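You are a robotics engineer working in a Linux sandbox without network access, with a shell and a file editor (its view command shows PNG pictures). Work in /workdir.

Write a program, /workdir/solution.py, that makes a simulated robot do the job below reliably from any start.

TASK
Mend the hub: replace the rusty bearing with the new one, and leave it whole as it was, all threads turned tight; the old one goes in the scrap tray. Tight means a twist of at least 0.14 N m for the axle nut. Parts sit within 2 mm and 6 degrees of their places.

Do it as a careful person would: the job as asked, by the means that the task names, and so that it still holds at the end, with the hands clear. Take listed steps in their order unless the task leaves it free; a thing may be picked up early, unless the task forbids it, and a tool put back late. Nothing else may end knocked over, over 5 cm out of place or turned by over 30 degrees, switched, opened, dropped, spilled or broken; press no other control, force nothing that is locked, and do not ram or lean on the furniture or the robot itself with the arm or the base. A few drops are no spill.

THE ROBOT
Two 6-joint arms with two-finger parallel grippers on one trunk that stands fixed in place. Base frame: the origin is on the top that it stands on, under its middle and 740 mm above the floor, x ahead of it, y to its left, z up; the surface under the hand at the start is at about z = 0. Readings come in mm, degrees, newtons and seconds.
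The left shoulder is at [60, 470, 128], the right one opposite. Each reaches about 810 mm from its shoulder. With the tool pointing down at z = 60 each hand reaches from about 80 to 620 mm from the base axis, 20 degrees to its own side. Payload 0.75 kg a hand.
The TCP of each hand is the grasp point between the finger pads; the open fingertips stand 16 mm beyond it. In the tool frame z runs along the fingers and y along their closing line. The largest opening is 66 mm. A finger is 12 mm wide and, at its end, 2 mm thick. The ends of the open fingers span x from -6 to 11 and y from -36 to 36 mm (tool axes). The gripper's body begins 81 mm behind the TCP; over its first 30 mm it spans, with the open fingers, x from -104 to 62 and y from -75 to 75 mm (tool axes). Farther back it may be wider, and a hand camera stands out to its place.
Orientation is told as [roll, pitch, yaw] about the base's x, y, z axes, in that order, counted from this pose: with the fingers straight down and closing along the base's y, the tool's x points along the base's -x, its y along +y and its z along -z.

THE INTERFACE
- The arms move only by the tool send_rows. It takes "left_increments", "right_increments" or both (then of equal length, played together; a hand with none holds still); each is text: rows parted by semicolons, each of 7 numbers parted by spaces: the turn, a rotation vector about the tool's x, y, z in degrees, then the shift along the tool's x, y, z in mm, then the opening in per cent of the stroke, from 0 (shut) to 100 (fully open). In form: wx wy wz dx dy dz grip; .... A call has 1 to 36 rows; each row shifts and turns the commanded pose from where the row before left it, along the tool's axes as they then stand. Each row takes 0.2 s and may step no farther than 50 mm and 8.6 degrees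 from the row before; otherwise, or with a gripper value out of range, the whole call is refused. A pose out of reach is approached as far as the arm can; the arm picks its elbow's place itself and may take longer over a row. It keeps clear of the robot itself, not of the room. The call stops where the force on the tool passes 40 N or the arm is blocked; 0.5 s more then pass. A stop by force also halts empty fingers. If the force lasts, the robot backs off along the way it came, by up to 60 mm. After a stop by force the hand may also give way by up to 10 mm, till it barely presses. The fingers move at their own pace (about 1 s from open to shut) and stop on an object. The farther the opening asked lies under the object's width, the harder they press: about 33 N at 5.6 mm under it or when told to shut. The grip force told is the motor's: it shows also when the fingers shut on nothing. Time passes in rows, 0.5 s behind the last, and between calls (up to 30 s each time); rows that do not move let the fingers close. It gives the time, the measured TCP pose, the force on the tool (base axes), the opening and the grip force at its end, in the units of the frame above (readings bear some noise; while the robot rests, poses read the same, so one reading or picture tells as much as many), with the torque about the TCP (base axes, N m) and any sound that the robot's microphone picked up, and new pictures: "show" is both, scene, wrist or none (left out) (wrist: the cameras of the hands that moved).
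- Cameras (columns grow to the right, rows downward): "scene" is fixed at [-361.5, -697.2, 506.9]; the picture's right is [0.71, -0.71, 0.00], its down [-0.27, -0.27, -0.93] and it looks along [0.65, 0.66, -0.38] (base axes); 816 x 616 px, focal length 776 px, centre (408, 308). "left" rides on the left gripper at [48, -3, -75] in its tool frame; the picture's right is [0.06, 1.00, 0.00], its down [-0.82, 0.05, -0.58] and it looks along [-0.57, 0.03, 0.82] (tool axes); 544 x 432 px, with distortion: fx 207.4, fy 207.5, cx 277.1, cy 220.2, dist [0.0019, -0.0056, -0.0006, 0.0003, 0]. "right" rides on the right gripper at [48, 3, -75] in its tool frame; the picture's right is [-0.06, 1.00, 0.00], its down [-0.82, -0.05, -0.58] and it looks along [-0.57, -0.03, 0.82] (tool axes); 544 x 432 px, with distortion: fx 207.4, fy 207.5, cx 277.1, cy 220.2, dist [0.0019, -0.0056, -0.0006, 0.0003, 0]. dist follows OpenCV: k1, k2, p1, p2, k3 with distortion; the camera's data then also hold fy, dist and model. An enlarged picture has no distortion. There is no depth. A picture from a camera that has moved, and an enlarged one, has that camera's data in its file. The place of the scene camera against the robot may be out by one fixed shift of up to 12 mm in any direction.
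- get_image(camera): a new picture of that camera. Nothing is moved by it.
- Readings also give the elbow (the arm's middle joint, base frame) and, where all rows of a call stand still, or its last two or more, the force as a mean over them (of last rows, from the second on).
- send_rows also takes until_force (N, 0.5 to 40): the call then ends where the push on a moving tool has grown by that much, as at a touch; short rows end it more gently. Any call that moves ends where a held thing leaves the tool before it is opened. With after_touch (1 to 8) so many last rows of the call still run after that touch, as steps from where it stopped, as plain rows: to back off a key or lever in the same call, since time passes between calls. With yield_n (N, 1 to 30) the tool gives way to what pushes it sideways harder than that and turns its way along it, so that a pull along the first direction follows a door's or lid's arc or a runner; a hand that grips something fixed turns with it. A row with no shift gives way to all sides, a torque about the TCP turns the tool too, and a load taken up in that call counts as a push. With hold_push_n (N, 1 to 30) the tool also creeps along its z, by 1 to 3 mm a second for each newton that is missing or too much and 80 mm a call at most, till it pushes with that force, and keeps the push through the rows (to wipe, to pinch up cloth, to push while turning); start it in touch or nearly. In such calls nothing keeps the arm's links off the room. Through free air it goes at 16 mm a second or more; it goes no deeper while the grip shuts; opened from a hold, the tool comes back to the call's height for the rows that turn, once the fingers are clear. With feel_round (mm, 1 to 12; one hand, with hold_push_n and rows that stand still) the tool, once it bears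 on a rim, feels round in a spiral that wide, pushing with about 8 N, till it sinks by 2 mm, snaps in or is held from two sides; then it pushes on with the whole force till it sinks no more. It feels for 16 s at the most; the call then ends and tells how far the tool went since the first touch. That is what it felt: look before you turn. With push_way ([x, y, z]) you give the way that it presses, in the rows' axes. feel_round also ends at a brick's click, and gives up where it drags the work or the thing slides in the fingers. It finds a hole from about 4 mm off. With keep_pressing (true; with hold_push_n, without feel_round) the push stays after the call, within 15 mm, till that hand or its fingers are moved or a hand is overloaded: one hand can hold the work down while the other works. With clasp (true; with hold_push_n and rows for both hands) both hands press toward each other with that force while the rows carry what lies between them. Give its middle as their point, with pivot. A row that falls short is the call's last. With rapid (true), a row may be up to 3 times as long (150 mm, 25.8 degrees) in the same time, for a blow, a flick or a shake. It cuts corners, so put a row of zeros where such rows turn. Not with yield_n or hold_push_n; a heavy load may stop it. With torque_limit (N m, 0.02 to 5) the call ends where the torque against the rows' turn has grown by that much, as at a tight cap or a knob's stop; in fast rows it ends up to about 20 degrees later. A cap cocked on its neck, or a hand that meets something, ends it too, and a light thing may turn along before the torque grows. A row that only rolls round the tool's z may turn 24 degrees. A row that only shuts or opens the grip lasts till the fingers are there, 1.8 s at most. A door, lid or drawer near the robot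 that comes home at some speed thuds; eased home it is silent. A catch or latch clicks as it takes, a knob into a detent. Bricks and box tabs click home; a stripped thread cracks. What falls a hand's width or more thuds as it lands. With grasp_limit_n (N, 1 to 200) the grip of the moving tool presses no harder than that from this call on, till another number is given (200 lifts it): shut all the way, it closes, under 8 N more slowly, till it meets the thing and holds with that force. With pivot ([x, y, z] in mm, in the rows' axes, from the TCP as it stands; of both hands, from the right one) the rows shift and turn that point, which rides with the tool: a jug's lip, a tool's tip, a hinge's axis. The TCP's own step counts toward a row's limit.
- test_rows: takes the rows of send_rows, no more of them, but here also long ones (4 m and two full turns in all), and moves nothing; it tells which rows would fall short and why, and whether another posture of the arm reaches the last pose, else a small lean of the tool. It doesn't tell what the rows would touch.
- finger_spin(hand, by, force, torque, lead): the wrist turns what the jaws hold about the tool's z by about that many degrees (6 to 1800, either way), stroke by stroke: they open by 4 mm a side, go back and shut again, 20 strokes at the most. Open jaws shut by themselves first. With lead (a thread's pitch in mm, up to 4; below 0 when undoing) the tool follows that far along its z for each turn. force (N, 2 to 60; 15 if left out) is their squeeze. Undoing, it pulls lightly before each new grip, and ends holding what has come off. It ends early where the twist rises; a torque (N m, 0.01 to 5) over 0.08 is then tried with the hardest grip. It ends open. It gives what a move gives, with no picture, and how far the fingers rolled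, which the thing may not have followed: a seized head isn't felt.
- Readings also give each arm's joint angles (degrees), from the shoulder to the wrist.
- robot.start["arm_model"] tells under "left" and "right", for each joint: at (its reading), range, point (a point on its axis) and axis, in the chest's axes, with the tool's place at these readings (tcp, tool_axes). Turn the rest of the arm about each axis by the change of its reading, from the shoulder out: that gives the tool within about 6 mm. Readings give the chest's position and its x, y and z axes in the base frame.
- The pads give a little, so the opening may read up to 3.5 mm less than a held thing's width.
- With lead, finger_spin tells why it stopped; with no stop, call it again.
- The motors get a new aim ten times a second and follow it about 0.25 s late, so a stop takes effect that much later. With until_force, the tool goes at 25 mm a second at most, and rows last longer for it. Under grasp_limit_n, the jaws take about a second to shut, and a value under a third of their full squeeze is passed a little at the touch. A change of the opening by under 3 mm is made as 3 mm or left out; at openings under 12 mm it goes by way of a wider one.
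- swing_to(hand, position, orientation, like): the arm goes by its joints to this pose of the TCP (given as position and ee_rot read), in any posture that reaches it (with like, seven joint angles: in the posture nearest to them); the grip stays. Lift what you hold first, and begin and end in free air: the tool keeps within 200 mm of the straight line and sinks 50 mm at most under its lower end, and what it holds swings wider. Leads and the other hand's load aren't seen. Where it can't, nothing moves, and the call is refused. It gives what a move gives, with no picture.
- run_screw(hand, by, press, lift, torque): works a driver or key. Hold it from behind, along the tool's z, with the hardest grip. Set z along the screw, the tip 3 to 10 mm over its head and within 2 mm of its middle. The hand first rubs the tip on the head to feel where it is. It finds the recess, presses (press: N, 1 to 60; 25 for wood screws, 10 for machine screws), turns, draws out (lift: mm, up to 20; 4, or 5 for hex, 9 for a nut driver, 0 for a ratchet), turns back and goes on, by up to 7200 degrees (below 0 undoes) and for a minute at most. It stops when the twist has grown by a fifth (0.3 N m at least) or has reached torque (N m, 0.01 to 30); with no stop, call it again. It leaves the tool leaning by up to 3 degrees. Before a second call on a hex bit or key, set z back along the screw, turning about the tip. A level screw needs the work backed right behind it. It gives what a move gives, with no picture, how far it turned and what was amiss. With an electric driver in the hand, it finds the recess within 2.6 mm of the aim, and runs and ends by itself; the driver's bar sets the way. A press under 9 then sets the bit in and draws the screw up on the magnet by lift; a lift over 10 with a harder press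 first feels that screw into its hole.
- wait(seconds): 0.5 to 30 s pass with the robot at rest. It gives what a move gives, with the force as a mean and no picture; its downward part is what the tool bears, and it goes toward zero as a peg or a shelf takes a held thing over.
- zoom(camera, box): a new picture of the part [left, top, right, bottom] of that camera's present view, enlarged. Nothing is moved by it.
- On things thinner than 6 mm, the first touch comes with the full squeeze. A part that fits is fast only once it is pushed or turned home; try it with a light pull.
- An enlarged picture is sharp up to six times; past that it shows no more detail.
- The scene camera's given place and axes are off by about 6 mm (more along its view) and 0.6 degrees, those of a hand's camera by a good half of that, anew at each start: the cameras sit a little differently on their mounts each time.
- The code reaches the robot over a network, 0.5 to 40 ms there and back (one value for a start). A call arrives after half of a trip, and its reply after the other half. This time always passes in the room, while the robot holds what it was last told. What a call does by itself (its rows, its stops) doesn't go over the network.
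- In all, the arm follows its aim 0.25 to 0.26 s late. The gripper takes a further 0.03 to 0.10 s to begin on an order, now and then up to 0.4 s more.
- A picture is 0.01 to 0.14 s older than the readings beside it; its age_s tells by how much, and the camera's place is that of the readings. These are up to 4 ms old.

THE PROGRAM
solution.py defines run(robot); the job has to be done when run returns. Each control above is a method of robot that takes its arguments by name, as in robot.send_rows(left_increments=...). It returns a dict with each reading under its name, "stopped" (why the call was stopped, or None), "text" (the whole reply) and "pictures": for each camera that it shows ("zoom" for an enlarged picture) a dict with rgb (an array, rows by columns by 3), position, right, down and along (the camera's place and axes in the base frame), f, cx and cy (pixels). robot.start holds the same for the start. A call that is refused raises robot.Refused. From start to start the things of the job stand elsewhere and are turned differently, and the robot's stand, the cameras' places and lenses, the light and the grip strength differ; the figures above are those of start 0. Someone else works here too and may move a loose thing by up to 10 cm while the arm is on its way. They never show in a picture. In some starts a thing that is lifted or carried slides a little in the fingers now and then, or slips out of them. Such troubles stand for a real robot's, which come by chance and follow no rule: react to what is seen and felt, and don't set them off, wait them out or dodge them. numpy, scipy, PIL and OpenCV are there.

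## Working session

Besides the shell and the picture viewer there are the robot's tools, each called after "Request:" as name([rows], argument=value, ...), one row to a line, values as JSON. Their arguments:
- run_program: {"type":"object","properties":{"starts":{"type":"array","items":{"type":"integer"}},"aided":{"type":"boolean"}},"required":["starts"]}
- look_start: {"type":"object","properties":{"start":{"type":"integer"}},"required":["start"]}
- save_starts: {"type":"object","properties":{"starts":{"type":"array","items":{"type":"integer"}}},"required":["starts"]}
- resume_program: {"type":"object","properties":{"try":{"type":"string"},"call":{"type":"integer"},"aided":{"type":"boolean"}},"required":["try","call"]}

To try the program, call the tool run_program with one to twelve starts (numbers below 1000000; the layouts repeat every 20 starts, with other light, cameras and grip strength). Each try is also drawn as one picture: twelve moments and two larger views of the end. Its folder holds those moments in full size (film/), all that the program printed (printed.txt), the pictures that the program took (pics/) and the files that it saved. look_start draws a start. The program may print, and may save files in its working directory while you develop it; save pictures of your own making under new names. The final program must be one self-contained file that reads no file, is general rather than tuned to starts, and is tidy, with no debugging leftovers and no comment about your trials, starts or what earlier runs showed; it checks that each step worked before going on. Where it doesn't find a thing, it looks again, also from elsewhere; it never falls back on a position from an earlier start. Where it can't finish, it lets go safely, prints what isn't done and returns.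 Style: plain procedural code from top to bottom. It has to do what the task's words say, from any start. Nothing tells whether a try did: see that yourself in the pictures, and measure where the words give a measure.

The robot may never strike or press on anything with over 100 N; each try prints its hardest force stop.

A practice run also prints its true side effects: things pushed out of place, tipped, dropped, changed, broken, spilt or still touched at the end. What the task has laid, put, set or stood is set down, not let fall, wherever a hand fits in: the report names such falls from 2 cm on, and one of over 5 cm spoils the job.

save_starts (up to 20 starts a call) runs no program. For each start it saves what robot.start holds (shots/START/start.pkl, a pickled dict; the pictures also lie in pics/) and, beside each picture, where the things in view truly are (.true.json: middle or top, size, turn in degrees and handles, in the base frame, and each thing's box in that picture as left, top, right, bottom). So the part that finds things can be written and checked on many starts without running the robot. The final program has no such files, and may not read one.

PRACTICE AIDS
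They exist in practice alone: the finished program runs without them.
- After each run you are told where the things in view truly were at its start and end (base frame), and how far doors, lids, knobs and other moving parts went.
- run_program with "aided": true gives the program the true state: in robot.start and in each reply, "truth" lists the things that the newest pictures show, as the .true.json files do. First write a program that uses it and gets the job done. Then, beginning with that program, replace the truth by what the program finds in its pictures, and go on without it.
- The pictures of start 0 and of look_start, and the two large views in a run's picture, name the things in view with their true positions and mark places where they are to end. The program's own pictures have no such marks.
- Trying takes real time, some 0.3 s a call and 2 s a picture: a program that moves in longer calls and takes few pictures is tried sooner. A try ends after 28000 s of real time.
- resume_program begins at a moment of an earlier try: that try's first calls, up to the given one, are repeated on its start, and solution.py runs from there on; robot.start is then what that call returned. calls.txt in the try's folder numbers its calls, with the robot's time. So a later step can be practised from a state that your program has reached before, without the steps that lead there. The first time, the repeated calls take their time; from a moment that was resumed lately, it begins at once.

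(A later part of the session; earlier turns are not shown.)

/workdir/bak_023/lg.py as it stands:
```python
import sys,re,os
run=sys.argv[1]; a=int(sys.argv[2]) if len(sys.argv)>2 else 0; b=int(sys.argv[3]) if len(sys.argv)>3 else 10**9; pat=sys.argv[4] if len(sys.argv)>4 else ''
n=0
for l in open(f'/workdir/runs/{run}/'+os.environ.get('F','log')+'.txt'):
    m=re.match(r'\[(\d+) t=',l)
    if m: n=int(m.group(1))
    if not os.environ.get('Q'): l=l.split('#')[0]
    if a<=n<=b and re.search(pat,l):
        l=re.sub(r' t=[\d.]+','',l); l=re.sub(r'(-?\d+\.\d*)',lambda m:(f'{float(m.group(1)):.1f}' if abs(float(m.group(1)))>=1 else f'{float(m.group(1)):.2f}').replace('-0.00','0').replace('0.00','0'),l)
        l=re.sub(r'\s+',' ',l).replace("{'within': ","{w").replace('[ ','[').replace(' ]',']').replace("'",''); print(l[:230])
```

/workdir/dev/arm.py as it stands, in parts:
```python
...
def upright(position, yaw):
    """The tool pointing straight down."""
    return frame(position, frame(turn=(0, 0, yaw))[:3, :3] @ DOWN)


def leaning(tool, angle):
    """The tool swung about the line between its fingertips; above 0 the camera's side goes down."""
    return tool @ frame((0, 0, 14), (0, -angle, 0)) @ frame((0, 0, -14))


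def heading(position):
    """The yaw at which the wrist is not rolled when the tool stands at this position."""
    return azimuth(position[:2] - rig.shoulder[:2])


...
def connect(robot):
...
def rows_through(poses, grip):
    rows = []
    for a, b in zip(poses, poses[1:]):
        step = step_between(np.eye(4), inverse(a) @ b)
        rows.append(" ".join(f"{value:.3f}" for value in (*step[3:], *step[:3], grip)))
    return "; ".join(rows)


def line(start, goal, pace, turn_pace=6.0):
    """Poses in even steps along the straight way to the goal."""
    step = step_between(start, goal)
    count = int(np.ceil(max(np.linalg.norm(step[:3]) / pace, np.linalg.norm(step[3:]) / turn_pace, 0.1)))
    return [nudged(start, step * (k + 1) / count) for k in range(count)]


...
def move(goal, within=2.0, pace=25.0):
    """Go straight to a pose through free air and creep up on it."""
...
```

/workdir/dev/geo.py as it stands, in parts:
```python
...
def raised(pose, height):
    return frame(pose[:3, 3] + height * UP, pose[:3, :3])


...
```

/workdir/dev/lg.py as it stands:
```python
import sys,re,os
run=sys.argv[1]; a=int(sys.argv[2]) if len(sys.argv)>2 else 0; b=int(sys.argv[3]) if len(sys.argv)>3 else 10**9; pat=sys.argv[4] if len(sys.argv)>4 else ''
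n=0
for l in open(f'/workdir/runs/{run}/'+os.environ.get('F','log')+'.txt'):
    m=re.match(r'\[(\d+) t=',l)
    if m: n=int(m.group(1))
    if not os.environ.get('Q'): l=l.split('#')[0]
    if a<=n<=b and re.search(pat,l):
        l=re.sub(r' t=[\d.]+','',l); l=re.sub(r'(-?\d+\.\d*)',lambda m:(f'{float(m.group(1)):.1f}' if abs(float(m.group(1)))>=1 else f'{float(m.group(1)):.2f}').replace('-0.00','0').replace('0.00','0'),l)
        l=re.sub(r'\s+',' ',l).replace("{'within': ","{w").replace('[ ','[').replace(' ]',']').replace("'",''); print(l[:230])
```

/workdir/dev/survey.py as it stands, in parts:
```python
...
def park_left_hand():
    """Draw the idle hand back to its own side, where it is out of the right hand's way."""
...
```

```bash
cd /workdir/dev && python lg.py 025_start231 925 952; echo; F=steps Q=1 python lg.py 025_start231 935 950; echo; python lg.py 025_start214 496 520; F=steps Q=1 python lg.py 025_start214 500 520
```

```text
[925] set_grip (66) -> None | tool [68.9 -187.6 156.5 0.05 -0.71 -2.9] gap 65.8 F [-2.1, 1.9, -3.3] 
[925] get_clear (axle nut) -> [69.1 -187.3 28.8] 
[926] move ([69.1 -187.3 190.0 0 0 -91.8], 6) -> 0 | tool [69.8 -187.2 185.8 0.36 0.51 -91.1] gap 65.8 F [1.4, -0.50, -5.4] 
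[927] view 131 
[927] strangers . -> ([52.8 51.6 0], [68.1 -186.3 0]) 
[928] move ([68.1 -186.3 155.0 0 0 -91.6], 6) -> 0 | tool [69.8 -185.2 154.3 0.31 0.49 -92.0] gap 65.8 F [0.40, 0.50, 3.7] 
[929] view 132 
[929] locate (axle nut, {}, [7], 25, (4, 4, 2, 6, 6, 6), (.)) -> ([72.8 -190.0 -1.1 -1.1 -5.4 -2.9], 0.51, 0.58) 
[929] locate (dust cap, {}, ([68.1 -186.3 0 0 0 0]), 25, (4, 4, 2, 6, 6, 6), ()) -> ([59.5 -183.9 -0.06 0.98 -1.5 0.61], 0.14, -4.7) 
[929] identify (axle nut, [68.1 -186.3 0]) -> False 
[930] move ([52.8 50.0 155.0 0 0 -89.2], 6) -> 0 | tool [53.6 49.5 150.2 0.09 0.50 -89.8] gap 65.8 F [1.4, -16.6, -4.2] 
[931] view 133 
[931] locate (axle nut, {}, [7], 25, (4, 4, 2, 6, 6, 6), ()) -> ([28.4 27.0 14.2 -29.6 -49.0 147.4], 0.53, 0.65) 
[931] locate (dust cap, {}, ([52.8 51.6 0 0 0 0]), 25, (4, 4, 2, 6, 6, 6), ()) -> ([46.2 25.8 -0.31 0.52 1.4 -0.59], 0.11, -4.4) 
[931] identify (axle nut, [52.8 51.6 0]) -> False 
[932] move ([142.4 -272.6 230.0 0 0 -112.6], 6) -> 0 | tool [141.0 -273.2 235.8 -0.21 -1.3 -112.5] gap 65.8 F [1.0, 5.5, 3.1] 
[933] view 134 
[933] strangers . -> ([72.5 -187.0 0]) 
[935] move ([272.4 -212.6 230.0 0 0 -129.5], 6) -> 1 | tool [272.5 -212.1 231.6 -0.29 -0.26 -129.4] gap 65.8 F [0.90, 0, -4.8] 
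[936] view 135 
[936] strangers . -> ([62.1 11.6 0]) 
[937] move ([62.1 11.6 155.0 0 0 -90.2], 6) -> 0 | tool [60.3 11.9 153.4 -0.41 0.12 -90.7] gap 65.8 F [0.60, -14.0, -3.6] 
[938] view 136 
[938] locate (axle nut, {}, [7], 25, (4, 4, 2, 6, 6, 6), ()) -> ([32.2 18.1 13.9 -57.2 0.85 90.0], 0.48, 0.25) 
[938] locate (dust cap, {}, ([62.1 11.6 0 0 0 0]), 25, (4, 4, 2, 6, 6, 6), ()) -> ([38.1 0.23 -0.69 -1.9 0.16 -0.61], 0.18, -4.1) 
[938] identify (axle nut, [62.1 11.6 0]) -> False 
[939] move ([32.4 -172.6 230.0 0 0 -84.7], 6) -> 0 | tool [33.4 -170.1 234.2 -0.39 -0.91 -84.4] gap 65.8 F [-0.20, 8.1, 2.8] 
[940] view 137 
[940] strangers . -> () 
[941] move ([162.4 -102.6 230.0 0 0 -105.5], 6) -> 0 | tool [163.2 -104.6 226.4 -0.09 0.88 -105.5] gap 65.8 F [-2.0, -9.8, -5.6] 
[942] view 138 
[942] strangers . -> ([77.2 -183.5 0]) 
[943] move ([252.4 -42.6 230.0 0 0 -114.2], 6) -> 0 | tool [252.4 -42.1 229.4 -0.02 0.69 -114.3] gap 65.8 F [-6.6, -12.5, -5.4] 
[944] view 139 
[944] strangers . -> ([-50.6 152.1 0], [60.1 13.8 0]) 
[945] move ([-31.0 42.0 155.0 0 0 -79.9], 6) RAISED the arm did not get through (it fell short) /axle 66 -192 7 t180 y87 
[945] identify (axle nut, [-50.6 152.1 0]) RAISED the arm did not get through (it fell short) /axle 66 -192 7 t180 y87 
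[945] find (axle nut, [69.1 -187.3 28.8]) RAISED the arm did not get through (it fell short) /axle 66 -192 7 t180 y87 
[945] PRINT axle nut: the arm did not get through (it fell short) /axle 66 -192 7 t180 y87 
[947] set_grip (66) -> None | tool [118.9 -9.5 191.4 -0.42 -0.13 -98.8] gap 65.8 F [1.6, 14.9, 1.6] 
[948] move ([118.9 -9.5 191.4 -0.42 -0.13 -98.8]) RAISED the arm did not get through (it fell short) /axle 66 -192 7 t180 y87 
[948] get_clear (axle nut) RAISED the arm did not get through (it fell short) /axle 66 -192 7 t180 y87 
[948] PRINT axle nut: the arm did not get through (it fell short) /axle 66 -192 7 t180 y87 
[950] set_grip (66) -> None | tool [242.2 -107.1 227.5 -0.66 -0.55 -117.9] gap 65.8 F [5.2, 11.4, 3.7] 
[951] move ([242.2 -107.1 227.5 -0.66 -0.55 -117.9]) RAISED the arm did not get through (it fell short) /axle 66 -192 7 t180 y87 
[951] get_clear (axle nut) RAISED the arm did not get through (it fell short) /axle 66 -192 7 t180 y87 
[951] PRINT axle nut: the arm did not get through (it fell short) /axle 66 -192 7 t180 y87 

[935] 1 [272.5 -212.1 231.6 -0.29 -0.26 -129.4] gap 65.8 F [0.90, 0, -4.8] Tz 0.09 /axle 66 -192 7 t180 y87 # [0.78 -0.76 -0.63 -0.52 -0.09 0.87] [-0.07 0.15 0.13 0.06 0.10 0.07] [1.0 -1.0 -1.0 -1.0 1.0 1.0] 
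[937] 13 [60.3 11.9 153.4 -0.41 0.12 -90.7] gap 65.8 F [0.60, -14.0, -3.6] Tz -0.11 /axle 66 -192 7 t180 y87 # [0.43 0.30 -0.69 -0.02 -0.06 -0.41] [-0.39 -0.19 -0.01 0.41 0.08 -0.89] [1.0 1.0 -1.0 0 1.0 -1.0] 
[939] 9 [33.4 -170.1 234.2 -0.39 -0.91 -84.4] gap 65.8 F [-0.20, 8.1, 2.8] Tz 0.11 /axle 66 -192 7 t180 y87 # [0.40 -0.88 0.69 0.05 0 0.28] [-0.07 0.12 0.69 0.48 0.07 0.24] [1.0 -1.0 1.0 0 1.0 1.0] 
[941] 6 [163.2 -104.6 226.4 -0.09 0.88 -105.5] gap 65.8 F [-2.0, -9.8, -5.6] Tz 0.14 /axle 66 -192 7 t180 y87 # [-0.03 0.20 -0.48 -0.11 -0.19 0.37] [0.04 -0.22 -0.42 0.32 -0.19 0.11] [-1.0 1.0 -1.0 0 1.0 1.0] 
[943] 5 [252.4 -42.1 229.4 -0.02 0.69 -114.3] gap 65.8 F [-6.6, -12.5, -5.4] Tz 0.13 /axle 66 -192 7 t180 y87 # [-0.18 -0.45 0.50 -0.01 -1.1 0.17] [-0.15 -0.67 0.94 0.31 -0.90 -0.19] [-1.0 1.0 -1.0 1.0 1.0 1.0] 
[945] 13 [45.7 21.3 175.6 -0.41 -0.29 -89.3] gap 65.8 F [2.1, -12.7, -2.6] Tz 0.02 /axle 66 -192 7 t180 y87 # [8.6 7.1 -8.3 0.27 0.53 -1.3] [8.2 7.5 -8.8 0.42 1.5 -1.1] [1.0 1.0 -1.0 0 1.0 -1.0] 
[946] 2 [119.1 -9.1 191.8 -0.44 -0.23 -98.8] gap 65.8 F [2.8, 14.1, 3.7] Tz 0 /axle 66 -192 7 t180 y87 # [9.0 5.2 -6.0 -0.17 -0.48 -0.52] [9.0 6.2 -6.8 -0.01 0.58 -0.52] [0 0 0 0 0 0] 
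[947] 1 [118.9 -9.5 191.4 -0.42 -0.13 -98.8] gap 65.8 F [1.6, 14.9, 1.6] Tz 0.02 /axle 66 -192 7 t180 y87 # [9.0 5.2 -6.2 -0.17 -0.49 -0.53] [9.0 6.2 -6.9 -0.02 0.57 -0.54] [0 0 0 0 0 0] 
[948] 2 [185.6 -52.4 209.3 -0.54 -0.34 -108.2] gap 65.8 F [3.4, 12.7, 3.0] Tz -0.01 /axle 66 -192 7 t180 y87 # [9.5 5.2 -5.2 -0.13 -1.1 0.03] [9.4 6.3 -6.0 0.02 -0.01 0.03] [0 0 0 0 0 0] 
[949] 2 [242.4 -106.2 227.8 -0.71 -0.64 -117.9] gap 65.8 F [5.0, 10.4, 3.6] Tz -0.12 /axle 66 -192 7 t180 y87 # [10.0 5.1 -4.4 -0.22 -1.7 0.20] [9.9 6.2 -5.1 -0.07 -0.66 0.20] [0 0 0 0 0 0] 
[950] 1 [242.2 -107.1 227.5 -0.66 -0.55 -117.9] gap 65.8 F [5.2, 11.4, 3.7] Tz -0.11 /axle 66 -192 7 t180 y87 # [10.0 5.2 -4.5 -0.23 -1.7 0.24] [9.9 6.3 -5.3 -0.08 -0.68 0.23] [0 0 0 0 0 0] 

[496] move ([66.9 3.5 155.0 0 0 -90.8], 6) -> 0 | tool [67.6 4.2 152.6 -0.09 0.36 -90.7] gap 66.1 F [0.10, -12.6, -3.1] 
[497] view 70 
[497] locate (new bearing, {}, [14], 25, (4, 4, 2, 6, 6, 6), ()) -> ([50.5 10.3 22.4 56.5 -2.5 -92.5], 0.37, -0.76) 
[497] locate (dust cap, {}, ([66.9 3.5 0 0 0 0]), 25, (4, 4, 2, 6, 6, 6), ()) -> ([44.7 11.4 -0.87 -0.63 -0.36 0.63], 0.20, -3.9) 
[497] locate (axle nut, {}, ([66.9 3.5 0 0 0 0]), 25, (4, 4, 2, 6, 6, 6), ()) -> ([45.4 -1.3 0.36 -0.13 0.50 2.0], 0.30, -1.4) 
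[497] locate (washer, {}, ([66.9 3.5 0 0 0 0]), 25, (4, 4, 2, 6, 6, 6), ()) -> ([49.0 9.7 -0.02 -5.6 -3.7 -0.15], 0.28, -1.6) 
[497] locate (outer bearing, {}, ([66.9 3.5 0 0 0 0]), 25, (4, 4, 2, 6, 6, 6), ()) -> ([46.8 9.2 0.05 1.0 -2.2 -0.04], 0.24, -2.3) 
[497] locate (hub, {}, ([66.9 3.5 0 0 0 0]), 25, (4, 4, 2, 6, 6, 6), ()) -> ([50.8 10.2 -0.56 -2.7 0.31 0.46], 0.13, -6.1) 
[497] identify (new bearing, [66.9 3.5 0]) -> False 
[498] move ([54.3 -190.8 230.0 0 0 -88.8], 6) -> 0 | tool [54.0 -192.6 231.6 -0.20 -0.35 -88.5] gap 66.1 F [0.30, 7.5, 3.4] 
[499] view 71 
[499] locate (new bearing, {}, [22], 2, (1, 1, 1.5, 3, 3, 3), (., .)) -> ([183.0 -99.6 42.0 0 0 -0.31], 0, -1.6) 
[499] locate (new bearing, {}, [12], 25, (4, 4, 2, 6, 6, 6), (., .)) -> ([192.2 -92.3 10.0 0 0 0], 0, -1.6) 
[499] seek_on_stand (new bearing) -> False 
[500] view 72 
[500] strangers . -> ([-35.8 -264.8 0], [58.0 38.0 0], [202.8 -220.8 0]) 
[501] move ([-35.8 -264.8 155.0 0 0 -65.0], 6) -> 0 | tool [-34.2 -263.9 154.5 -0.43 0.08 -65.2] gap 66.1 F [-1.5, 7.2, 2.4] 
[502] view 73 
[502] locate (new bearing, {}, [14], 25, (4, 4, 2, 6, 6, 6), (., ., .)) -> ([-12.3 -271.4 -0.05 -8.2 -1.7 1.5], 0.33, -1.2) 
[502] locate (dust cap, {}, ([-35.8 -264.8 0 0 0 0]), 25, (4, 4, 2, 6, 6, 6), (., ., .)) -> ([-11.1 -246.3 -0.18 -0.26 -1.8 0.12], 0.06, -5.7) 
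[502] locate (axle nut, {}, ([-35.8 -264.8 0 0 0 0]), 25, (4, 4, 2, 6, 6, 6), (., .)) -> ([-11.7 -267.2 0.16 0.41 -1.2 0], 0.27, -0.71) 
[502] locate (washer, {}, ([-35.8 -264.8 0 0 0 0]), 25, (4, 4, 2, 6, 6, 6), (., ., .)) -> ([-14.5 -270.2 1.7 -0.44 -0.25 -3.0], 0.42, -0.22) 
[502] locate (outer bearing, {}, ([-35.8 -264.8 0 0 0 0]), 25, (4, 4, 2, 6, 6, 6), (., .)) -> ([-14.6 -271.0 -0.93 0.22 -1.6 -0.95], 0.79, 3.9) 
[502] locate (hub, {}, ([-35.8 -264.8 0 0 0 0]), 25, (4, 4, 2, 6, 6, 6), (., .)) -> ([-19.8 -275.2 0.97 -0.40 3.0 0.06], 0.09, -6.5) 
[502] redness . -> -0.02 
[503] roll (70) -> None | tool [-33.7 -264.5 154.7 -0.27 -0.39 -134.6] gap 66.1 F [-1.4, 7.1, 1.5] 
[504] view 74 
[504] locate (outer bearing, {}, ([-14.6 -271.0 -0.93 0.22 -1.6 -0.95]), 6, (3, 3, 1.0, 2.0, 2.0, 3), (., .)) -> ([-11.4 -270.3 -1.1 -1.3 -1.1 -0.99], 0.89, 4.8) 
[504] measure (outer bearing, 6) {rise: 1.0} -> True 
[504] identify (new bearing, [-35.8 -264.8 0]) -> False 
[505] move ([58.0 38.0 155.0 0 0 -89.8], 6) RAISED the arm did not get through (it fell short) /new b 207 -220 11 t9 y33 
[505] identify (new bearing, [58.0 38.0 0]) RAISED the arm did not get through (it fell short) /new b 207 -220 11 t9 y33 
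[505] find (new bearing, [210.2 -216.1 3.0]) RAISED the arm did not get through (it fell short) /new b 207 -220 11 t9 y33 
[505] PRINT new bearing: the arm did not get through (it fell short) /new b 207 -220 11 t9 y33 
[507] set_grip (66) -> None | tool [-14.7 -130.7 152.0 -0.62 0.52 -115.9] gap 66.1 F [-2.0, 10.4, 1.1] 
[508] move ([-14.7 -130.7 155.0 -0.62 0.52 -115.9]) RAISED the arm did not get through (it fell short) /new b 207 -220 11 t9 y33 
[508] get_clear (new bearing) RAISED the arm did not get through (it fell short) /new b 207 -220 11 t9 y33 
[508] PRINT new bearing: the arm did not get through (it fell short) /new b 207 -220 11 t9 y33 
[510] set_grip (66) -> None | tool [-157.6 -246.4 155.6 -0.76 -0.79 -142.0] gap 66.1 F [2.4, -2.4, -1.3] 
[511] move ([-157.6 -246.4 155.6 -0.76 -0.79 -142.0]) RAISED the arm did not get through (it fell short) /new b 207 -220 11 t9 y33 
[511] get_clear (new bearing) RAISED the arm did not get through (it fell short) /new b 207 -220 11 t9 y33 
[511] PRINT new bearing: the arm did not get through (it fell short) /new b 207 -220 11 t9 y33 
[513] set_grip (66) -> None | tool [-334.9 -287.7 143.9 -1.8 -0.52 -168.2] gap 66.1 F [3.2, -1.0, 0.10] 
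[514] move ([-334.9 -287.7 155.0 -1.8 -0.52 -168.2]) RAISED the arm did not get through (it fell short) /new b 207 -220 11 t9 y33 
[514] get_clear (new bearing) RAISED the arm did not get through (it fell short) /new b 207 -220 11 t9 y33 
[514] PRINT new bearing: the arm did not get through (it fell short) /new b 207 -220 11 t9 y33 
[516] set_grip (66) -> None | tool [-456.2 -259.9 146.6 -2.2 -0.37 173.1] gap 66.1 F [12.2, -5.1, -1.4] 
[520] move ([-456.2 -259.9 155.0 -2.2 -0.37 173.1]) {w8} -> 3 | tool [-455.9 -260.8 148.3 -2.3 -0.24 172.8] gap 66.1 F [-10.2, 4.3, -0.20] 
[501] 6 [-34.2 -263.9 154.5 -0.43 0.08 -65.2] gap 66.1 F [-1.5, 7.2, 2.4] Tz 0.16 /new b 207 -220 11 t9 y33 # [-0.05 -0.80 0.13 0.57 -0.24 -0.10] [0.13 -0.23 0.07 0.37 -0.10 -0.14] [1.0 -1.0 1.0 0 -1.0 1.0] 
[503] 4 [-33.7 -264.5 154.7 -0.27 -0.39 -134.6] gap 66.1 F [-1.4, 7.1, 1.5] Tz 0.13 /new b 207 -220 11 t9 y33 # [-0.04 -0.29 -0.22 0.62 0.09 0.51] [0.16 0.29 -0.29 0.38 0.26 -69.5] [1.0 -1.0 1.0 0 -1.0 1.0] 
[505] 13 [32.4 -52.9 153.3 -0.43 0.62 -102.4] gap 65.8 F [0, -16.2, -2.6] Tz 0.18 /new b 207 -220 11 t9 y33 # [-4.2 19.0 -30.7 0.58 10.3 -17.0] [-3.7 18.7 -29.6 0.38 10.2 -16.4] [-1.0 1.0 -1.0 0 1.0 -1.0] 
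[506] 3 [-14.8 -129.8 152.1 -0.54 0.48 -115.7] gap 66.1 F [-1.2, 10.4, 0.60] Tz 0.11 /new b 207 -220 11 t9 y33 # [-8.9 12.6 -17.6 0.23 4.3 -22.4] [-8.7 12.8 -17.1 0.03 4.4 -22.0] [0 0 0 0 0 0] 
[507] 1 [-14.7 -130.7 152.0 -0.62 0.52 -115.9] gap 66.1 F [-2.0, 10.4, 1.1] Tz 0.13 /new b 207 -220 11 t9 y33 # [-9.0 12.7 -17.7 0.30 4.3 -22.6] [-8.7 12.9 -17.3 0.10 4.3 -22.3] [0 0 0 0 0 0] 
[508] 2 [-80.8 -192.9 159.5 -0.53 -0.49 -128.8] gap 66.1 F [-4.2, 8.2, 1.4] Tz 0.14 /new b 207 -220 11 t9 y33 # [-14.9 6.7 -8.7 0.40 1.0 -28.0] [-14.7 7.5 -7.6 0.20 0.98 -27.6] [0 -1.0 -1.0 0 1.0 0] 
[509] 2 [-156.9 -247.3 155.4 -0.88 -0.50 -141.7] gap 66.1 F [5.1, -5.9, -4.3] Tz 0.12 /new b 207 -220 11 t9 y33 # [-17.7 -0.73 -0.75 0.48 0.24 -30.8] [-17.5 -0.49 -0.27 0.28 0.33 -30.4] [0 0 0 0 0 0] 
[510] 1 [-157.6 -246.4 155.6 -0.76 -0.79 -142.0] gap 66.1 F [2.4, -2.4, -1.3] Tz 0.14 /new b 207 -220 11 t9 y33 # [-17.8 -0.75 -0.70 0.61 0.50 -31.2] [-17.5 -0.51 -0.23 0.42 0.59 -30.9] [0 0 0 0 0 0] 
[511] 2 [-243.2 -278.5 150.7 -1.1 -0.84 -154.8] gap 66.1 F [8.1, -4.2, -2.2] Tz 0.14 /new b 207 -220 11 t9 y33 # [-13.8 -9.3 9.0 0.40 -1.1 -26.7] [-13.5 -9.1 9.5 0.20 -0.96 -26.4] [0 0 0 0 0 0] 
[512] 2 [-333.0 -288.6 144.0 -2.0 -0.38 -167.8] gap 66.1 F [9.1, -4.6, -3.5] Tz 0.15 /new b 207 -220 11 t9 y33 # [-7.6 -15.0 18.4 0.07 -5.4 -20.6] [-7.3 -14.8 18.9 -0.13 -5.3 -20.2] [0 0 0 0 0 0] 
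[513] 1 [-334.9 -287.7 143.9 -1.8 -0.52 -168.2] gap 66.1 F [3.2, -1.0, 0.10] Tz 0.11 /new b 207 -220 11 t9 y33 # [-7.6 -15.2 18.7 0.10 -5.2 -21.0] [-7.3 -15.0 19.2 -0.10 -5.1 -20.6] [0 0 0 0 0 0] 
[514] 2 [-423.9 -272.6 151.4 -2.0 -0.42 178.4] gap 66.1 F [15.2, -5.2, -3.5] Tz 0.12 /new b 207 -220 11 t9 y33 # [-2.7 -21.4 31.9 0.15 -12.6 -15.9] [-2.5 -20.7 33.0 -0.05 -12.6 -15.6] [0 -1.0 -1.0 0 1.0 0] 
[515] 2 [-456.8 -259.6 149.1 -1.9 -0.62 173.1] gap 66.1 F [12.3, -3.4, -2.1] Tz 0.09 /new b 207 -220 11 t9 y33 # [-0.32 -16.9 30.2 0.40 -13.8 -5.4] [-0.06 -16.6 30.6 0.20 -13.8 -5.1] [0 0 0 0 0 0] 
[516] 1 [-456.2 -259.9 146.6 -2.2 -0.37 173.1] gap 66.1 F [12.2, -5.1, -1.4] Tz 0.09 /new b 207 -220 11 t9 y33 # [-0.29 -16.9 29.8 0.30 -13.8 -5.4] [-0.03 -16.7 30.2 0.10 -13.7 -5.1] [0 0 0 0 0 0] 
[517] 1 [-456.4 -259.9 146.8 -2.2 -0.37 173.1] gap 66.1 F [12.2, -3.9, -1.8] Tz 0.10 /new b 207 -220 11 t9 y33 # [-0.27 -1.5 -1.0 0.20 0.77 -0.37] [-0.01 -0.74 0.03 0 0.72 -0.03] [0 -1.0 -1.0 0 1.0 0] 
[518] 1 [-456.1 -260.4 135.2 -3.8 0.34 173.1] gap 66.1 F [-0.60, 0.40, 0.40] Tz 0.07 /new b 207 -220 11 t9 y33 # [-0.27 -1.8 -0.89 0.09 0.63 -0.65] [-0.01 -2.0 0.16 -0.10 0.20 -0.04] [0 1.0 -1.0 0 1.0 -1.0] 
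[519] 1 [-454.4 -261.5 132.1 -4.1 0.50 172.9] gap 66.1 F [-16.0, 8.2, 1.2] Tz 0.15 /new b 207 -220 11 t9 y33 # [-0.31 -5.0 2.8 0.11 -1.2 -0.37] [-0.05 -3.5 2.7 -0.09 -1.2 -0.29] [0 -1.0 1.0 0 -1.0 1.0] 
[520] 1 [-455.9 -260.8 148.3 -2.3 -0.24 172.8] gap 66.1 F [-10.2, 4.3, -0.20] Tz -0.13 /new b 207 -220 11 t9 y33 # [-0.30 -3.5 0.52 -0.09 -0.08 -1.1] [-0.04 -1.2 1.2 -0.10 -0.15 -0.39] [0 -1.0 -1.0 -1.0 1.0 -1.0] 
```

```bash
cd /workdir/dev && F=steps Q=1 python lg.py 025_start219 520 545; sed -n 520,542p ../runs/025_start219/calls.txt | cut -c1-260
```

```text
[520] 1 [68.5 -310.3 20.8 -0.17 -0.07 -88.3] gap 65.8 F [1.8, -0.40, 3.4] Tz 0.03 /new b 66 -313 8 t0 y-146 # [-0.01 6.1 2.9 -0.35 -8.8 -0.71] [-0.16 1.1 0 0.23 -1.0 -0.62] [1.0 1.0 0 -1.0 -1.0 -1.0] 
[521] 1 [68.5 -310.4 20.5 -0.18 0.03 -88.3] gap 65.8 F [1.1, -1.1, 3.6] Tz 0.03 /new b 66 -313 8 t0 y-146 # [-1.0 6.3 2.9 0.24 -9.2 -1.1] [-0.17 0.97 0.01 0.25 -1.0 -0.64] [-1.0 1.0 0 1.0 -1.0 -1.0] 
[522] 1 [68.5 -310.4 20.5 -0.18 0.03 -88.3] gap 65.8 F [2.6, -0.40, 2.4] Tz 0.06 /new b 66 -313 8 t0 y-146 # [-1.1 6.7 2.9 0.38 -9.5 -1.3] [-0.17 0.97 0.01 0.25 -1.0 -0.64] [-1.0 1.0 0 1.0 -1.0 -1.0] 
[523] 1 [68.5 -310.5 20.4 -0.18 0.03 -88.3] gap 65.8 F [1.4, -0.50, 3.6] Tz 0.05 /new b 66 -313 8 t0 y-146 # [-1.2 7.0 2.8 0.47 -9.8 -1.5] [-0.17 0.97 -0.02 0.25 -0.97 -0.64] [-1.0 1.0 0 1.0 -1.0 -1.0] 
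[524] 1 [68.5 -310.6 20.4 -0.18 0.03 -88.3] gap 65.8 F [1.2, -0.30, 3.1] Tz 0.07 /new b 66 -313 8 t0 y-146 # [-1.2 7.4 2.8 0.56 -10.2 -1.8] [-0.17 0.99 -0.04 0.25 -0.98 -0.64] [-1.0 1.0 0 1.0 -1.0 -1.0] 
[525] 1 [68.5 -310.6 20.3 -0.18 0.03 -88.3] gap 65.8 F [1.2, -0.70, 3.7] Tz 0 /new b 66 -313 8 t0 y-146 # [-1.3 7.7 2.8 0.65 -10.5 -2.0] [-0.17 0.97 -0.05 0.25 -0.95 -0.64] [-1.0 1.0 0 1.0 -1.0 -1.0] 
[526] 1 [68.4 -310.7 20.3 -0.18 0.03 -88.3] gap 65.8 F [1.3, -0.10, 2.7] Tz 0.06 /new b 66 -313 8 t0 y-146 # [-1.4 8.1 2.8 0.74 -10.9 -2.3] [-0.20 0.99 -0.06 0.25 -0.95 -0.68] [-1.0 1.0 0 1.0 -1.0 -1.0] 
[527] 1 [68.3 -310.7 20.3 -0.18 0.03 -88.3] gap 65.8 F [1.2, -0.30, 2.9] Tz 0.03 /new b 66 -313 8 t0 y-146 # [-1.5 8.5 2.8 0.83 -11.2 -2.5] [-0.24 0.99 -0.06 0.25 -0.95 -0.71] [-1.0 1.0 0 1.0 -1.0 -1.0] 
[528] 1 [68.3 -310.8 20.3 -0.18 0.13 -88.3] gap 65.8 F [1.4, -0.10, 3.2] Tz 0.08 /new b 66 -313 8 t0 y-146 # [-1.6 8.8 2.8 0.93 -11.6 -2.8] [-0.25 0.93 -0.02 0.26 -1.0 -0.73] [-1.0 1.0 0 1.0 -1.0 -1.0] 
[529] 1 [68.3 -310.8 20.3 -0.18 0.13 -88.3] gap 65.8 F [1.8, -0.70, 3.2] Tz 0.06 /new b 66 -313 8 t0 y-146 # [-1.7 9.1 2.8 1.0 -12.0 -3.1] [-0.25 0.93 -0.02 0.26 -1.0 -0.73] [-1.0 1.0 0 1.0 -1.0 -1.0] 
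[530] 1 [68.3 -310.9 20.2 -0.18 0.13 -88.3] gap 65.8 F [1.5, -1.1, 2.9] Tz 0.04 /new b 66 -313 8 t0 y-146 # [-1.8 9.4 2.8 1.1 -12.4 -3.3] [-0.25 0.93 -0.05 0.26 -1.0 -0.73] [-1.0 1.0 0 1.0 -1.0 -1.0] 
[531] 1 [68.3 -310.9 20.2 -0.18 0.13 -88.3] gap 65.8 F [1.3, -1.6, 3.4] Tz 0.03 /new b 66 -313 8 t0 y-146 # [-1.6 9.2 3.4 0.99 -12.2 -3.0] [-0.04 0.38 0.10 0.04 -0.49 -0.10] [-1.0 1.0 1.0 1.0 -1.0 -1.0] 
[532] 1 [68.3 -311.0 20.2 -0.18 0.13 -88.3] gap 65.8 F [1.8, -0.80, 3.4] Tz 0.05 /new b 66 -313 8 t0 y-146 # [-1.7 9.6 3.4 1.0 -12.7 -3.1] [-0.07 0.78 0.18 0.07 -0.99 -0.20] [-1.0 1.0 1.0 1.0 -1.0 -1.0] 
[533] 1 [68.3 -311.0 20.2 -0.18 0.13 -88.3] gap 65.8 F [1.1, -1.0, 2.8] Tz 0.04 /new b 66 -313 8 t0 y-146 # [-1.7 10.0 3.5 1.1 -13.2 -3.2] [-0.11 1.2 0.27 0.11 -1.5 -0.31] [-1.0 1.0 1.0 1.0 -1.0 -1.0] 
[534] 1 [68.3 -311.0 20.1 -0.18 0.13 -88.3] gap 65.8 F [0.80, 0.10, 1.9] Tz 0.04 /new b 66 -313 8 t0 y-146 # [-1.7 10.3 3.6 1.1 -13.7 -3.3] [-0.14 1.5 0.36 0.15 -1.9 -0.41] [-1.0 1.0 1.0 1.0 -1.0 -1.0] 
[535] 1 [68.2 -311.1 20.1 -0.18 0.13 -88.3] gap 65.8 F [0.90, -1.0, 1.5] Tz 0.05 /new b 66 -313 8 t0 y-146 # [-1.8 10.8 3.7 1.1 -14.2 -3.4] [-0.21 1.9 0.43 0.18 -2.5 -0.55] [-1.0 1.0 1.0 1.0 -1.0 -1.0] 
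[536] 1 [67.6 -312.0 26.1 -0.36 0.43 -88.3] gap 65.8 F [2.3, -0.70, -5.9] Tz 0.05 /new b 66 -313 8 t0 y-146 # [-1.6 9.3 3.5 0.92 -13.7 -3.1] [-0.43 1.3 0.63 0.24 -2.2 -0.54] [0 0 0 0 0 0] 
[537] 1 [67.7 -311.3 27.3 -0.34 0.13 -88.3] gap 41.1 F [0.70, -1.5, 0.30] Tz -0.01 /new b 65 -312 8 t0 y-145 # [-1.5 9.7 3.5 0.88 -13.8 -3.0] [-0.36 1.6 0.69 0.20 -2.3 -0.44] [0 0 0 0 0 0] 
[538] 1 [67.2 -310.1 33.4 -0.59 -0.09 -87.9] gap 0 F [-0.10, 3.5, -0.60] Tz 0.02 /new b 65 -312 8 t0 y-143 # [0 0 0 0 0 0] [-0.52 1.1 0.72 0.31 -1.6 -0.38] [0 0 0 0 0 0] 
[539] 5 [69.0 -284.6 115.8 -0.04 -0.83 -86.5] gap 0 F [-1.9, 0.20, -4.8] Tz -0.07 /new b 65 -312 8 t0 y-143 # [-0.18 -0.32 -0.79 0.09 0.33 -0.03] [0.94 -7.5 -3.3 -0.59 11.5 2.5] [0 -1.0 -1.0 0 1.0 0] 
[540] 1 [71.2 -264.7 78.8 0.52 -1.8 -85.5] gap 0 F [-1.6, 1.4, 3.7] Tz -0.06 /new b 65 -312 8 t0 y-143 # [-0.15 0.50 0.36 -0.07 -0.50 -0.22] [0.97 -7.5 -2.5 -0.75 11.0 2.3] [0 0 0 0 0 0] 
[541] 4 [74.4 -240.4 111.1 0.94 -2.3 -84.2] gap 0 F [-0.20, 0.10, -4.3] Tz 0.03 /new b 65 -312 8 t0 y-143 # [-0.30 -0.54 -0.60 0.10 0.08 -0.14] [0.82 -7.8 -3.1 -0.58 11.3 2.4] [0 -1.0 -1.0 0 1.0 0] 
[542] 2 [78.6 -222.4 69.0 1.1 -3.4 -83.2] gap 0 F [-1.3, 1.3, 4.1] Tz -0.07 /new b 65 -312 8 t0 y-143 # [-0.26 0.54 0.23 0.19 -0.29 -0.13] [0.86 -7.5 -2.6 -0.49 11.2 2.4] [0 0 0 0 0 0] 
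[543] 4 [83.7 -199.7 105.5 1.4 -3.7 -82.2] gap 0 F [-1.0, 0.10, -5.5] Tz 0 /new b 65 -312 8 t0 y-143 # [-0.19 -0.66 -0.64 0.06 0.02 0.21] [0.93 -7.9 -3.1 -0.62 11.2 2.4] [0 -1.0 -1.0 0 1.0 1.0] 
[544] 2 [89.1 -184.2 58.0 1.5 -4.7 -81.4] gap 0 F [-1.1, 1.0, 3.2] Tz -0.05 /new b 65 -312 8 t0 y-143 # [-0.21 0.55 -0.02 0.04 -0.08 -0.11] [0.92 -7.5 -2.9 -0.65 11.4 2.4] [0 0 0 0 0 0] 
[545] 4 [95.3 -163.0 99.8 1.6 -5.0 -80.5] gap 0 F [-0.40, 0.30, -5.3] Tz 0.05 /new b 65 -312 8 t0 y-143 # [-0.35 -0.68 -0.86 -0.03 0.21 0.12] [0.77 -7.9 -3.3 -0.44 11.4 2.4] [0 -1.0 -1.0 -1.0 1.0 1.0] 
520 536.1 s send_rows
521 536.9 s send_rows
522 537.6 s send_rows
523 538.4 s send_rows
524 539.1 s send_rows
525 539.9 s send_rows
526 540.6 s send_rows
527 541.4 s send_rows
528 542.1 s send_rows
529 542.9 s send_rows
530 543.6 s send_rows
531 544.4 s send_rows
532 545.1 s send_rows
533 545.9 s send_rows
534 546.6 s send_rows
535 547.4 s send_rows
536 548.1 s send_rows
537 549.8 s send_rows
538 551.3 s send_rows
539 552.8 s send_rows
540 553.6 s send_rows
541 554.9 s send_rows
542 555.9 s send_rows
```

```bash
cd /workdir && cp solution.py dev/solution_driver.py && cat > solution.py <<'EOF'
import sys
sys.path.insert(0,'/workdir/dev')
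from job import *
np.set_printoptions(precision=1, suppress=True, linewidth=170)
def run(robot):
    connect(robot); park_left_hand()
    print(rig.shoulder)
    move(upright((66,-270,150), 90), within=6)
    first=True
    for r in (140,148,155,165):
      for rl in (0,90,-90,150):
        out=[]
        for lean in (-20,-10,0,10,20):
            p=np.r_[rig.shoulder[:2]+r*np.array([0.03,1]),13]
            g=leaning(upright(p,heading(p)+rl),lean)
            t=robot.test_rows(right_increments=rows_through([rig.command,raised(g,60),g],100))
            if first: print({k:v for k,v in t.items() if k!='pictures'}); first=False
            out.append(t['text'][:400])
        print(r,rl); [print('    ',o) for o in out]
    p=np.r_[rig.shoulder[:2]+150*np.array([0.03,1]),13]
    g=upright(p,heading(p))
    move(raised(g,60),within=6)
    r=robot.send_rows(right_increments=rows_through([rig.command]+line(rig.command,g,10),100)); print(r['text']); print(r.keys())
    r=robot.send_rows(right_increments="0 0 0 0 0 2 100"); print(r['text'])
    r=robot.send_rows(right_increments="0 0 0 0 0 -20 100"); print(r['text'])
EOF
```

```text
(no output)
```

Request:
run_program(starts=[219])

```text
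start 219: the program ran to its end; ended at 12 s after 85 calls; force stops 0; side effects: none; picture: runs/026_start219/film.png
truly, at the start (base frame, mm): new bearing middle [68.0, -315.0, 8.0], turned -148.0 degrees; trailer hub middle [175.0, -100.0, 67.0], turned -90.0 degrees; dust cap middle [175.0, -100.0, 100.0], turned -90.0 degrees; scrap tray top [205.0, 130.0, 4.0], turned -90.0 degrees; fuse holder middle [270.0, 645.0, 10.0], turned -90.0 degrees; pushrod middle [280.0, -640.0, 42.0], turned -90.0 degrees; pushrod middle [280.0, -680.0, 42.0], turned -90.0 degrees; pushrod middle [280.0, -720.0, 42.0], turned -90.0 degrees; rocker arm middle [166.0, -670.0, 8.0], turned -90.0 degrees; pushrod middle [280.0, -760.0, 42.0], turned -90.0 degrees; pushrod holder middle [280.0, -740.0, 16.0], turned -90.0 degrees
truly, at the end (base frame, mm): new bearing middle [68.0, -315.0, 8.0], turned -148.0 degrees; trailer hub middle [175.0, -100.0, 67.0], turned -90.0 degrees; dust cap middle [175.0, -100.0, 100.0], turned -90.0 degrees; scrap tray top [205.0, 130.0, 4.0], turned -90.0 degrees; fuse holder middle [270.0, 645.0, 10.0], turned -90.0 degrees
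act_force: [1.0, 0.7, 4.5]
right_ft_torque: [-0.11, 0.05, -0.01]
right_finger_gap: 66.0
right_grasp_force: 0.1
right_joint angles: [87.4, -24.1, 0.0, 157.6, -0.9, 46.0, -0.2]
right_elbow: [56.9, -538.1, 426.0]
right hand out of reach, approached as far as the arm can: row 7 (row 7: the arm would meet the robot's body; short by 7.0 mm and 0.0 degrees)
right joints allow a turn about the tool's z of: [20.0, -10.0]
chest position: [-0.0, 0.0, 128.1]
chest axes: [[1.0, 0.0, 0.0], [0.0, 1.0, 0.0], [0.0, 0.0, 1.0]]
dict_keys(['stopped', 'text', 'time_s', 'left_position', 'left_ee_rot', 'left_contact_force', 'left_ft_torque', 'left_finger_gap', 'left_grasp_force', 'left_joint angles', 'left_elbow', 'right_position', 'right_ee_rot', 'right_contact_force', 'right_ft_torque', 'right_finger_gap', 'right_grasp_force', 'right_joint angles', 'right_elbow', 'right hand out of reach, approached as far as the arm can', "right joints allow a turn about the tool's z of", 'chest position', 'chest axes', 'pictures'])
time_s: 10.7
left_position: [300.0, 470.0, 324.0]
left_ee_rot: [0.1, 1.1, 0.2]
left_contact_force: [-0.6, -0.7, -0.1]
left_ft_torque: [-0.02, -0.06, 0.02]
left_finger_gap: 66.0
left_grasp_force: 0.0
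left_joint angles: [0.0, -19.0, 0.0, 91.0, -0.1, 109.2, 0.1]
left_elbow: [18.0, 470.2, 430.9]
right_position: [69.0, -319.7, 18.8]
right_ee_rot: [-0.6, -0.5, 88.2]
right_contact_force: [0.4, 1.8, 5.2]
right_ft_torque: [-0.15, 0.05, -0.03]
right_finger_gap: 66.0
right_grasp_force: 0.1
right_joint angles: [87.4, -24.0, 0.0, 157.9, -0.9, 45.6, -0.2]
right_elbow: [57.1, -537.0, 426.2]
right joints allow a turn about the tool's z of: [10.0, -10.0]
chest position: [-0.0, 0.0, 128.1]
chest axes: [[1.0, 0.0, 0.0], [0.0, 1.0, 0.0], [0.0, 0.0, 1.0]]
time_s: 11.5
left_position: [300.0, 470.0, 324.0]
left_ee_rot: [0.1, 1.1, 0.2]
left_contact_force: [-1.6, -0.2, -0.7]
left_ft_torque: [-0.02, -0.08, 0.0]
left_finger_gap: 66.0
left_grasp_force: 0.1
left_joint angles: [0.0, -19.0, 0.0, 91.0, -0.1, 109.2, 0.1]
left_elbow: [18.0, 470.2, 430.9]
right_position: [68.7, -325.5, 34.1]
right_ee_rot: [-0.6, 0.6, 88.2]
right_contact_force: [1.0, -0.9, -5.5]
right_ft_torque: [0.07, 0.01, 0.05]
right_finger_gap: 66.0
right_grasp_force: 0.0
right_joint angles: [87.5, -27.8, 0.0, 156.5, -0.8, 52.0, -0.2]
right_elbow: [55.9, -557.0, 421.0]
right joints allow a turn about the tool's z of: [30.0, -10.0]
chest position: [-0.0, 0.0, 128.1]
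chest axes: [[1.0, 0.0, 0.0], [0.0, 1.0, 0.0], [0.0, 0.0, 1.0]]
```

```bash
cd /workdir && head -50 runs/026_start219/printed.txt | cut -c1-330
```

```text
[  60.  -470.   128.1]
{'stopped': None, 'text': 'every row is in reach', 'every row is in reach': ''}
140 0
     every row is in reach
     every row is in reach
     right hand would fall short: row 2 (row 2: the arm would meet the robot's body; short by 6.0 mm and 0.0 degrees; no clear posture reaches the last pose from here; it does with the tool turned by [-11.0, -10.0, 0.0] degrees about the base axes)
     right hand would fall short: row 2 (row 2: the arm would meet the robot's body; short by 40.0 mm and 0.0 degrees; no clear posture reaches the last pose from here; it does with the tool turned by [-30.0, 1.0, 0.0] degrees about the base axes)
     right hand would fall short: row 2 (row 2: the arm would meet the robot's body; short by 55.0 mm and 0.0 degrees; no clear posture reaches the last pose from here; it does with the tool turned by [-30.0, 1.0, 0.0] degrees about the base axes)
140 90
     right hand would fall short: row 1, 2 (row 1: the arm would meet the robot's body; short by 18.0 mm and 17.0 degrees; no clear posture reaches the last pose from here)
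     right hand would fall short: row 1, 2 (row 1: the arm would meet the robot's body; short by 18.0 mm and 17.0 degrees; no clear posture reaches the last pose from here)
     right hand would fall short: row 1, 2 (row 1: the arm would meet the robot's body; short by 17.0 mm and 16.0 degrees; no clear posture reaches the last pose from here)
     right hand would fall short: row 1, 2 (row 1: the arm would meet the robot's body; short by 17.0 mm and 16.0 degrees; no clear posture reaches the last pose from here)
     right hand would fall short: row 1, 2 (row 1: the arm would meet the robot's body; short by 17.0 mm and 16.0 degrees; no clear posture reaches the last pose from here)
140 -90
     right hand would fall short: row 1, 2 (row 1: the arm would meet the robot's body; short by 14.0 mm and 15.0 degrees; no clear posture reaches the last pose from here)
     right hand would fall short: row 1, 2 (row 1: the arm would meet the robot's body; short by 16.0 mm and 15.0 degrees; no clear posture reaches the last pose from here)
     right hand would fall short: row 1, 2 (row 1: the arm would meet the robot's body; short by 16.0 mm and 16.0 degrees; no clear posture reaches the last pose from here)
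     right hand would fall short: row 1, 2 (row 1: the arm would meet the robot's body; short by 18.0 mm and 17.0 degrees; no clear posture reaches the last pose from here)
     right hand would fall short: row 1, 2 (row 1: the arm would meet the robot's body; short by 19.0 mm and 19.0 degrees; no clear posture reaches the last pose from here)
140 150
     right hand would fall short: row 1, 2 (row 1: the arm would meet the robot's body; short by 16.0 mm and 25.0 degrees; no clear posture reaches the last pose from here)
     right hand would fall short: row 2 (row 2: the arm would meet the robot's body; short by 55.0 mm and 0.0 degrees; no clear posture reaches the last pose from here; it does with the tool turned by [-29.0, -7.0, -4.0] degrees about the base axes)
     right hand would fall short: row 2 (row 2: the arm would meet the robot's body; short by 43.0 mm and 0.0 degrees; no clear posture reaches the last pose from here; it does with the tool turned by [-15.0, -3.0, 0.0] degrees about the base axes)
     right hand would fall short: row 2 (row 2: the arm would meet the robot's body; short by 14.0 mm and 0.0 degrees; no clear posture reaches the last pose from here; it does with the tool turned by [-8.0, -13.0, 2.0] degrees about the base axes)
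     every row is in reach
148 0
     every row is in reach
     every row is in reach
     right hand would fall short: row 2 (row 2: the arm would meet the robot's body; short by 6.0 mm and 0.0 degrees; no clear posture reaches the last pose from here; it does with the tool turned by [-11.0, -10.0, 0.0] degrees about the base axes)
     right hand would fall short: row 2 (row 2: the arm would meet the robot's body; short by 16.0 mm and 0.0 degrees; no clear posture reaches the last pose from here; it does with the tool turned by [-30.0, 1.0, 0.0] degrees about the base axes)
     right hand would fall short: row 2 (row 2: the arm would meet the robot's body; short by 46.0 mm and 0.0 degrees; no clear posture reaches the last pose from here; it does with the tool turned by [-30.0, 1.0, 0.0] degrees about the base axes)
148 90
     right hand would fall short: row 1, 2 (row 1: the arm would meet the robot's body; short by 11.0 mm and 11.0 degrees; no clear posture reaches the last pose from here; it does with the tool turned by [-28.0, 1.0, -11.0] degrees about the base axes)
     right hand would fall short: row 1, 2 (row 1: the arm would meet the robot's body; short by 10.0 mm and 10.0 degrees; no clear posture reaches the last pose from here; it does with the tool turned by [-29.0, 1.0, -6.0] degrees about the base axes)
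     right hand would fall short: row 1, 2 (row 1: the arm would meet the robot's body; short by 9.0 mm and 9.0 degrees; no clear posture reaches the last pose from here; it does with the tool turned by [-30.0, 1.0, 0.0] degrees about the base axes)
     right hand would fall short: row 1, 2 (row 1: the arm would meet the robot's body; short by 8.0 mm and 8.0 degrees; no clear posture reaches the last pose from here; it does with the tool turned by [-30.0, 1.0, 5.0] degrees about the base axes)
     right hand would fall short: row 1, 2 (row 1: the arm would meet the robot's body; short by 7.0 mm and 7.0 degrees; no clear posture reaches the last pose from here; it does with the tool turned by [-28.0, 1.0, 10.0] degrees about the base axes)
148 -90
     right hand would fall short: row 1, 2 (row 1: the arm would meet the robot's body; short by 7.0 mm and 7.0 degrees; no clear posture reaches the last pose from here; it does with the tool turned by [-28.0, 1.0, 10.0] degrees about the base axes)
     right hand would fall short: row 1, 2 (row 1: the arm would meet the robot's body; short by 9.0 mm and 9.0 degrees; no clear posture reaches the last pose from here; it does with the tool turned by [-30.0, 1.0, 5.0] degrees about the base axes)
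     right hand would fall short: row 1, 2 (row 1: the arm would meet the robot's body; short by 10.0 mm and 11.0 degrees; no clear posture reaches the last pose from here; it does with the tool turned by [-30.0, 1.0, 0.0] degrees about the base axes)
     right hand would fall short: row 1, 2 (row 1: the arm would meet the robot's body; short by 12.0 mm and 12.0 degrees; no clear posture reaches the last pose from here; it does with the tool turned by [-29.0, 1.0, -6.0] degrees about the base axes)
     right hand would fall short: row 1, 2 (row 1: the arm would meet the robot's body; short by 13.0 mm and 15.0 degrees; no clear posture reaches the last pose from here; it does with the tool turned by [-28.0, 1.0, -11.0] degrees about the base axes)
148 150
     right hand would fall short: row 2 (row 2: the arm would meet the robot's body; short by 55.0 mm and 0.0 degrees; no clear posture reaches the last pose from here; it does with the tool turned by [-28.0, -6.0, -8.0] degrees about the base axes)
     right hand would fall short: row 2 (row 2: the arm would meet the robot's body; short by 44.0 mm and 0.0 degrees; no clear posture reaches the last pose from here; it does with the tool turned by [-14.0, -3.0, -2.0] degrees about the base axes)
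     right hand would fall short: row 2 (row 2: the arm would meet the robot's body; short by 25.0 mm and 0.0 degrees; no clear posture reaches the last pose from here; it does with the tool turned by [-8.0, -13.0, 0.0] degrees about the base axes)
     every row is in reach
     every row is in reach
```

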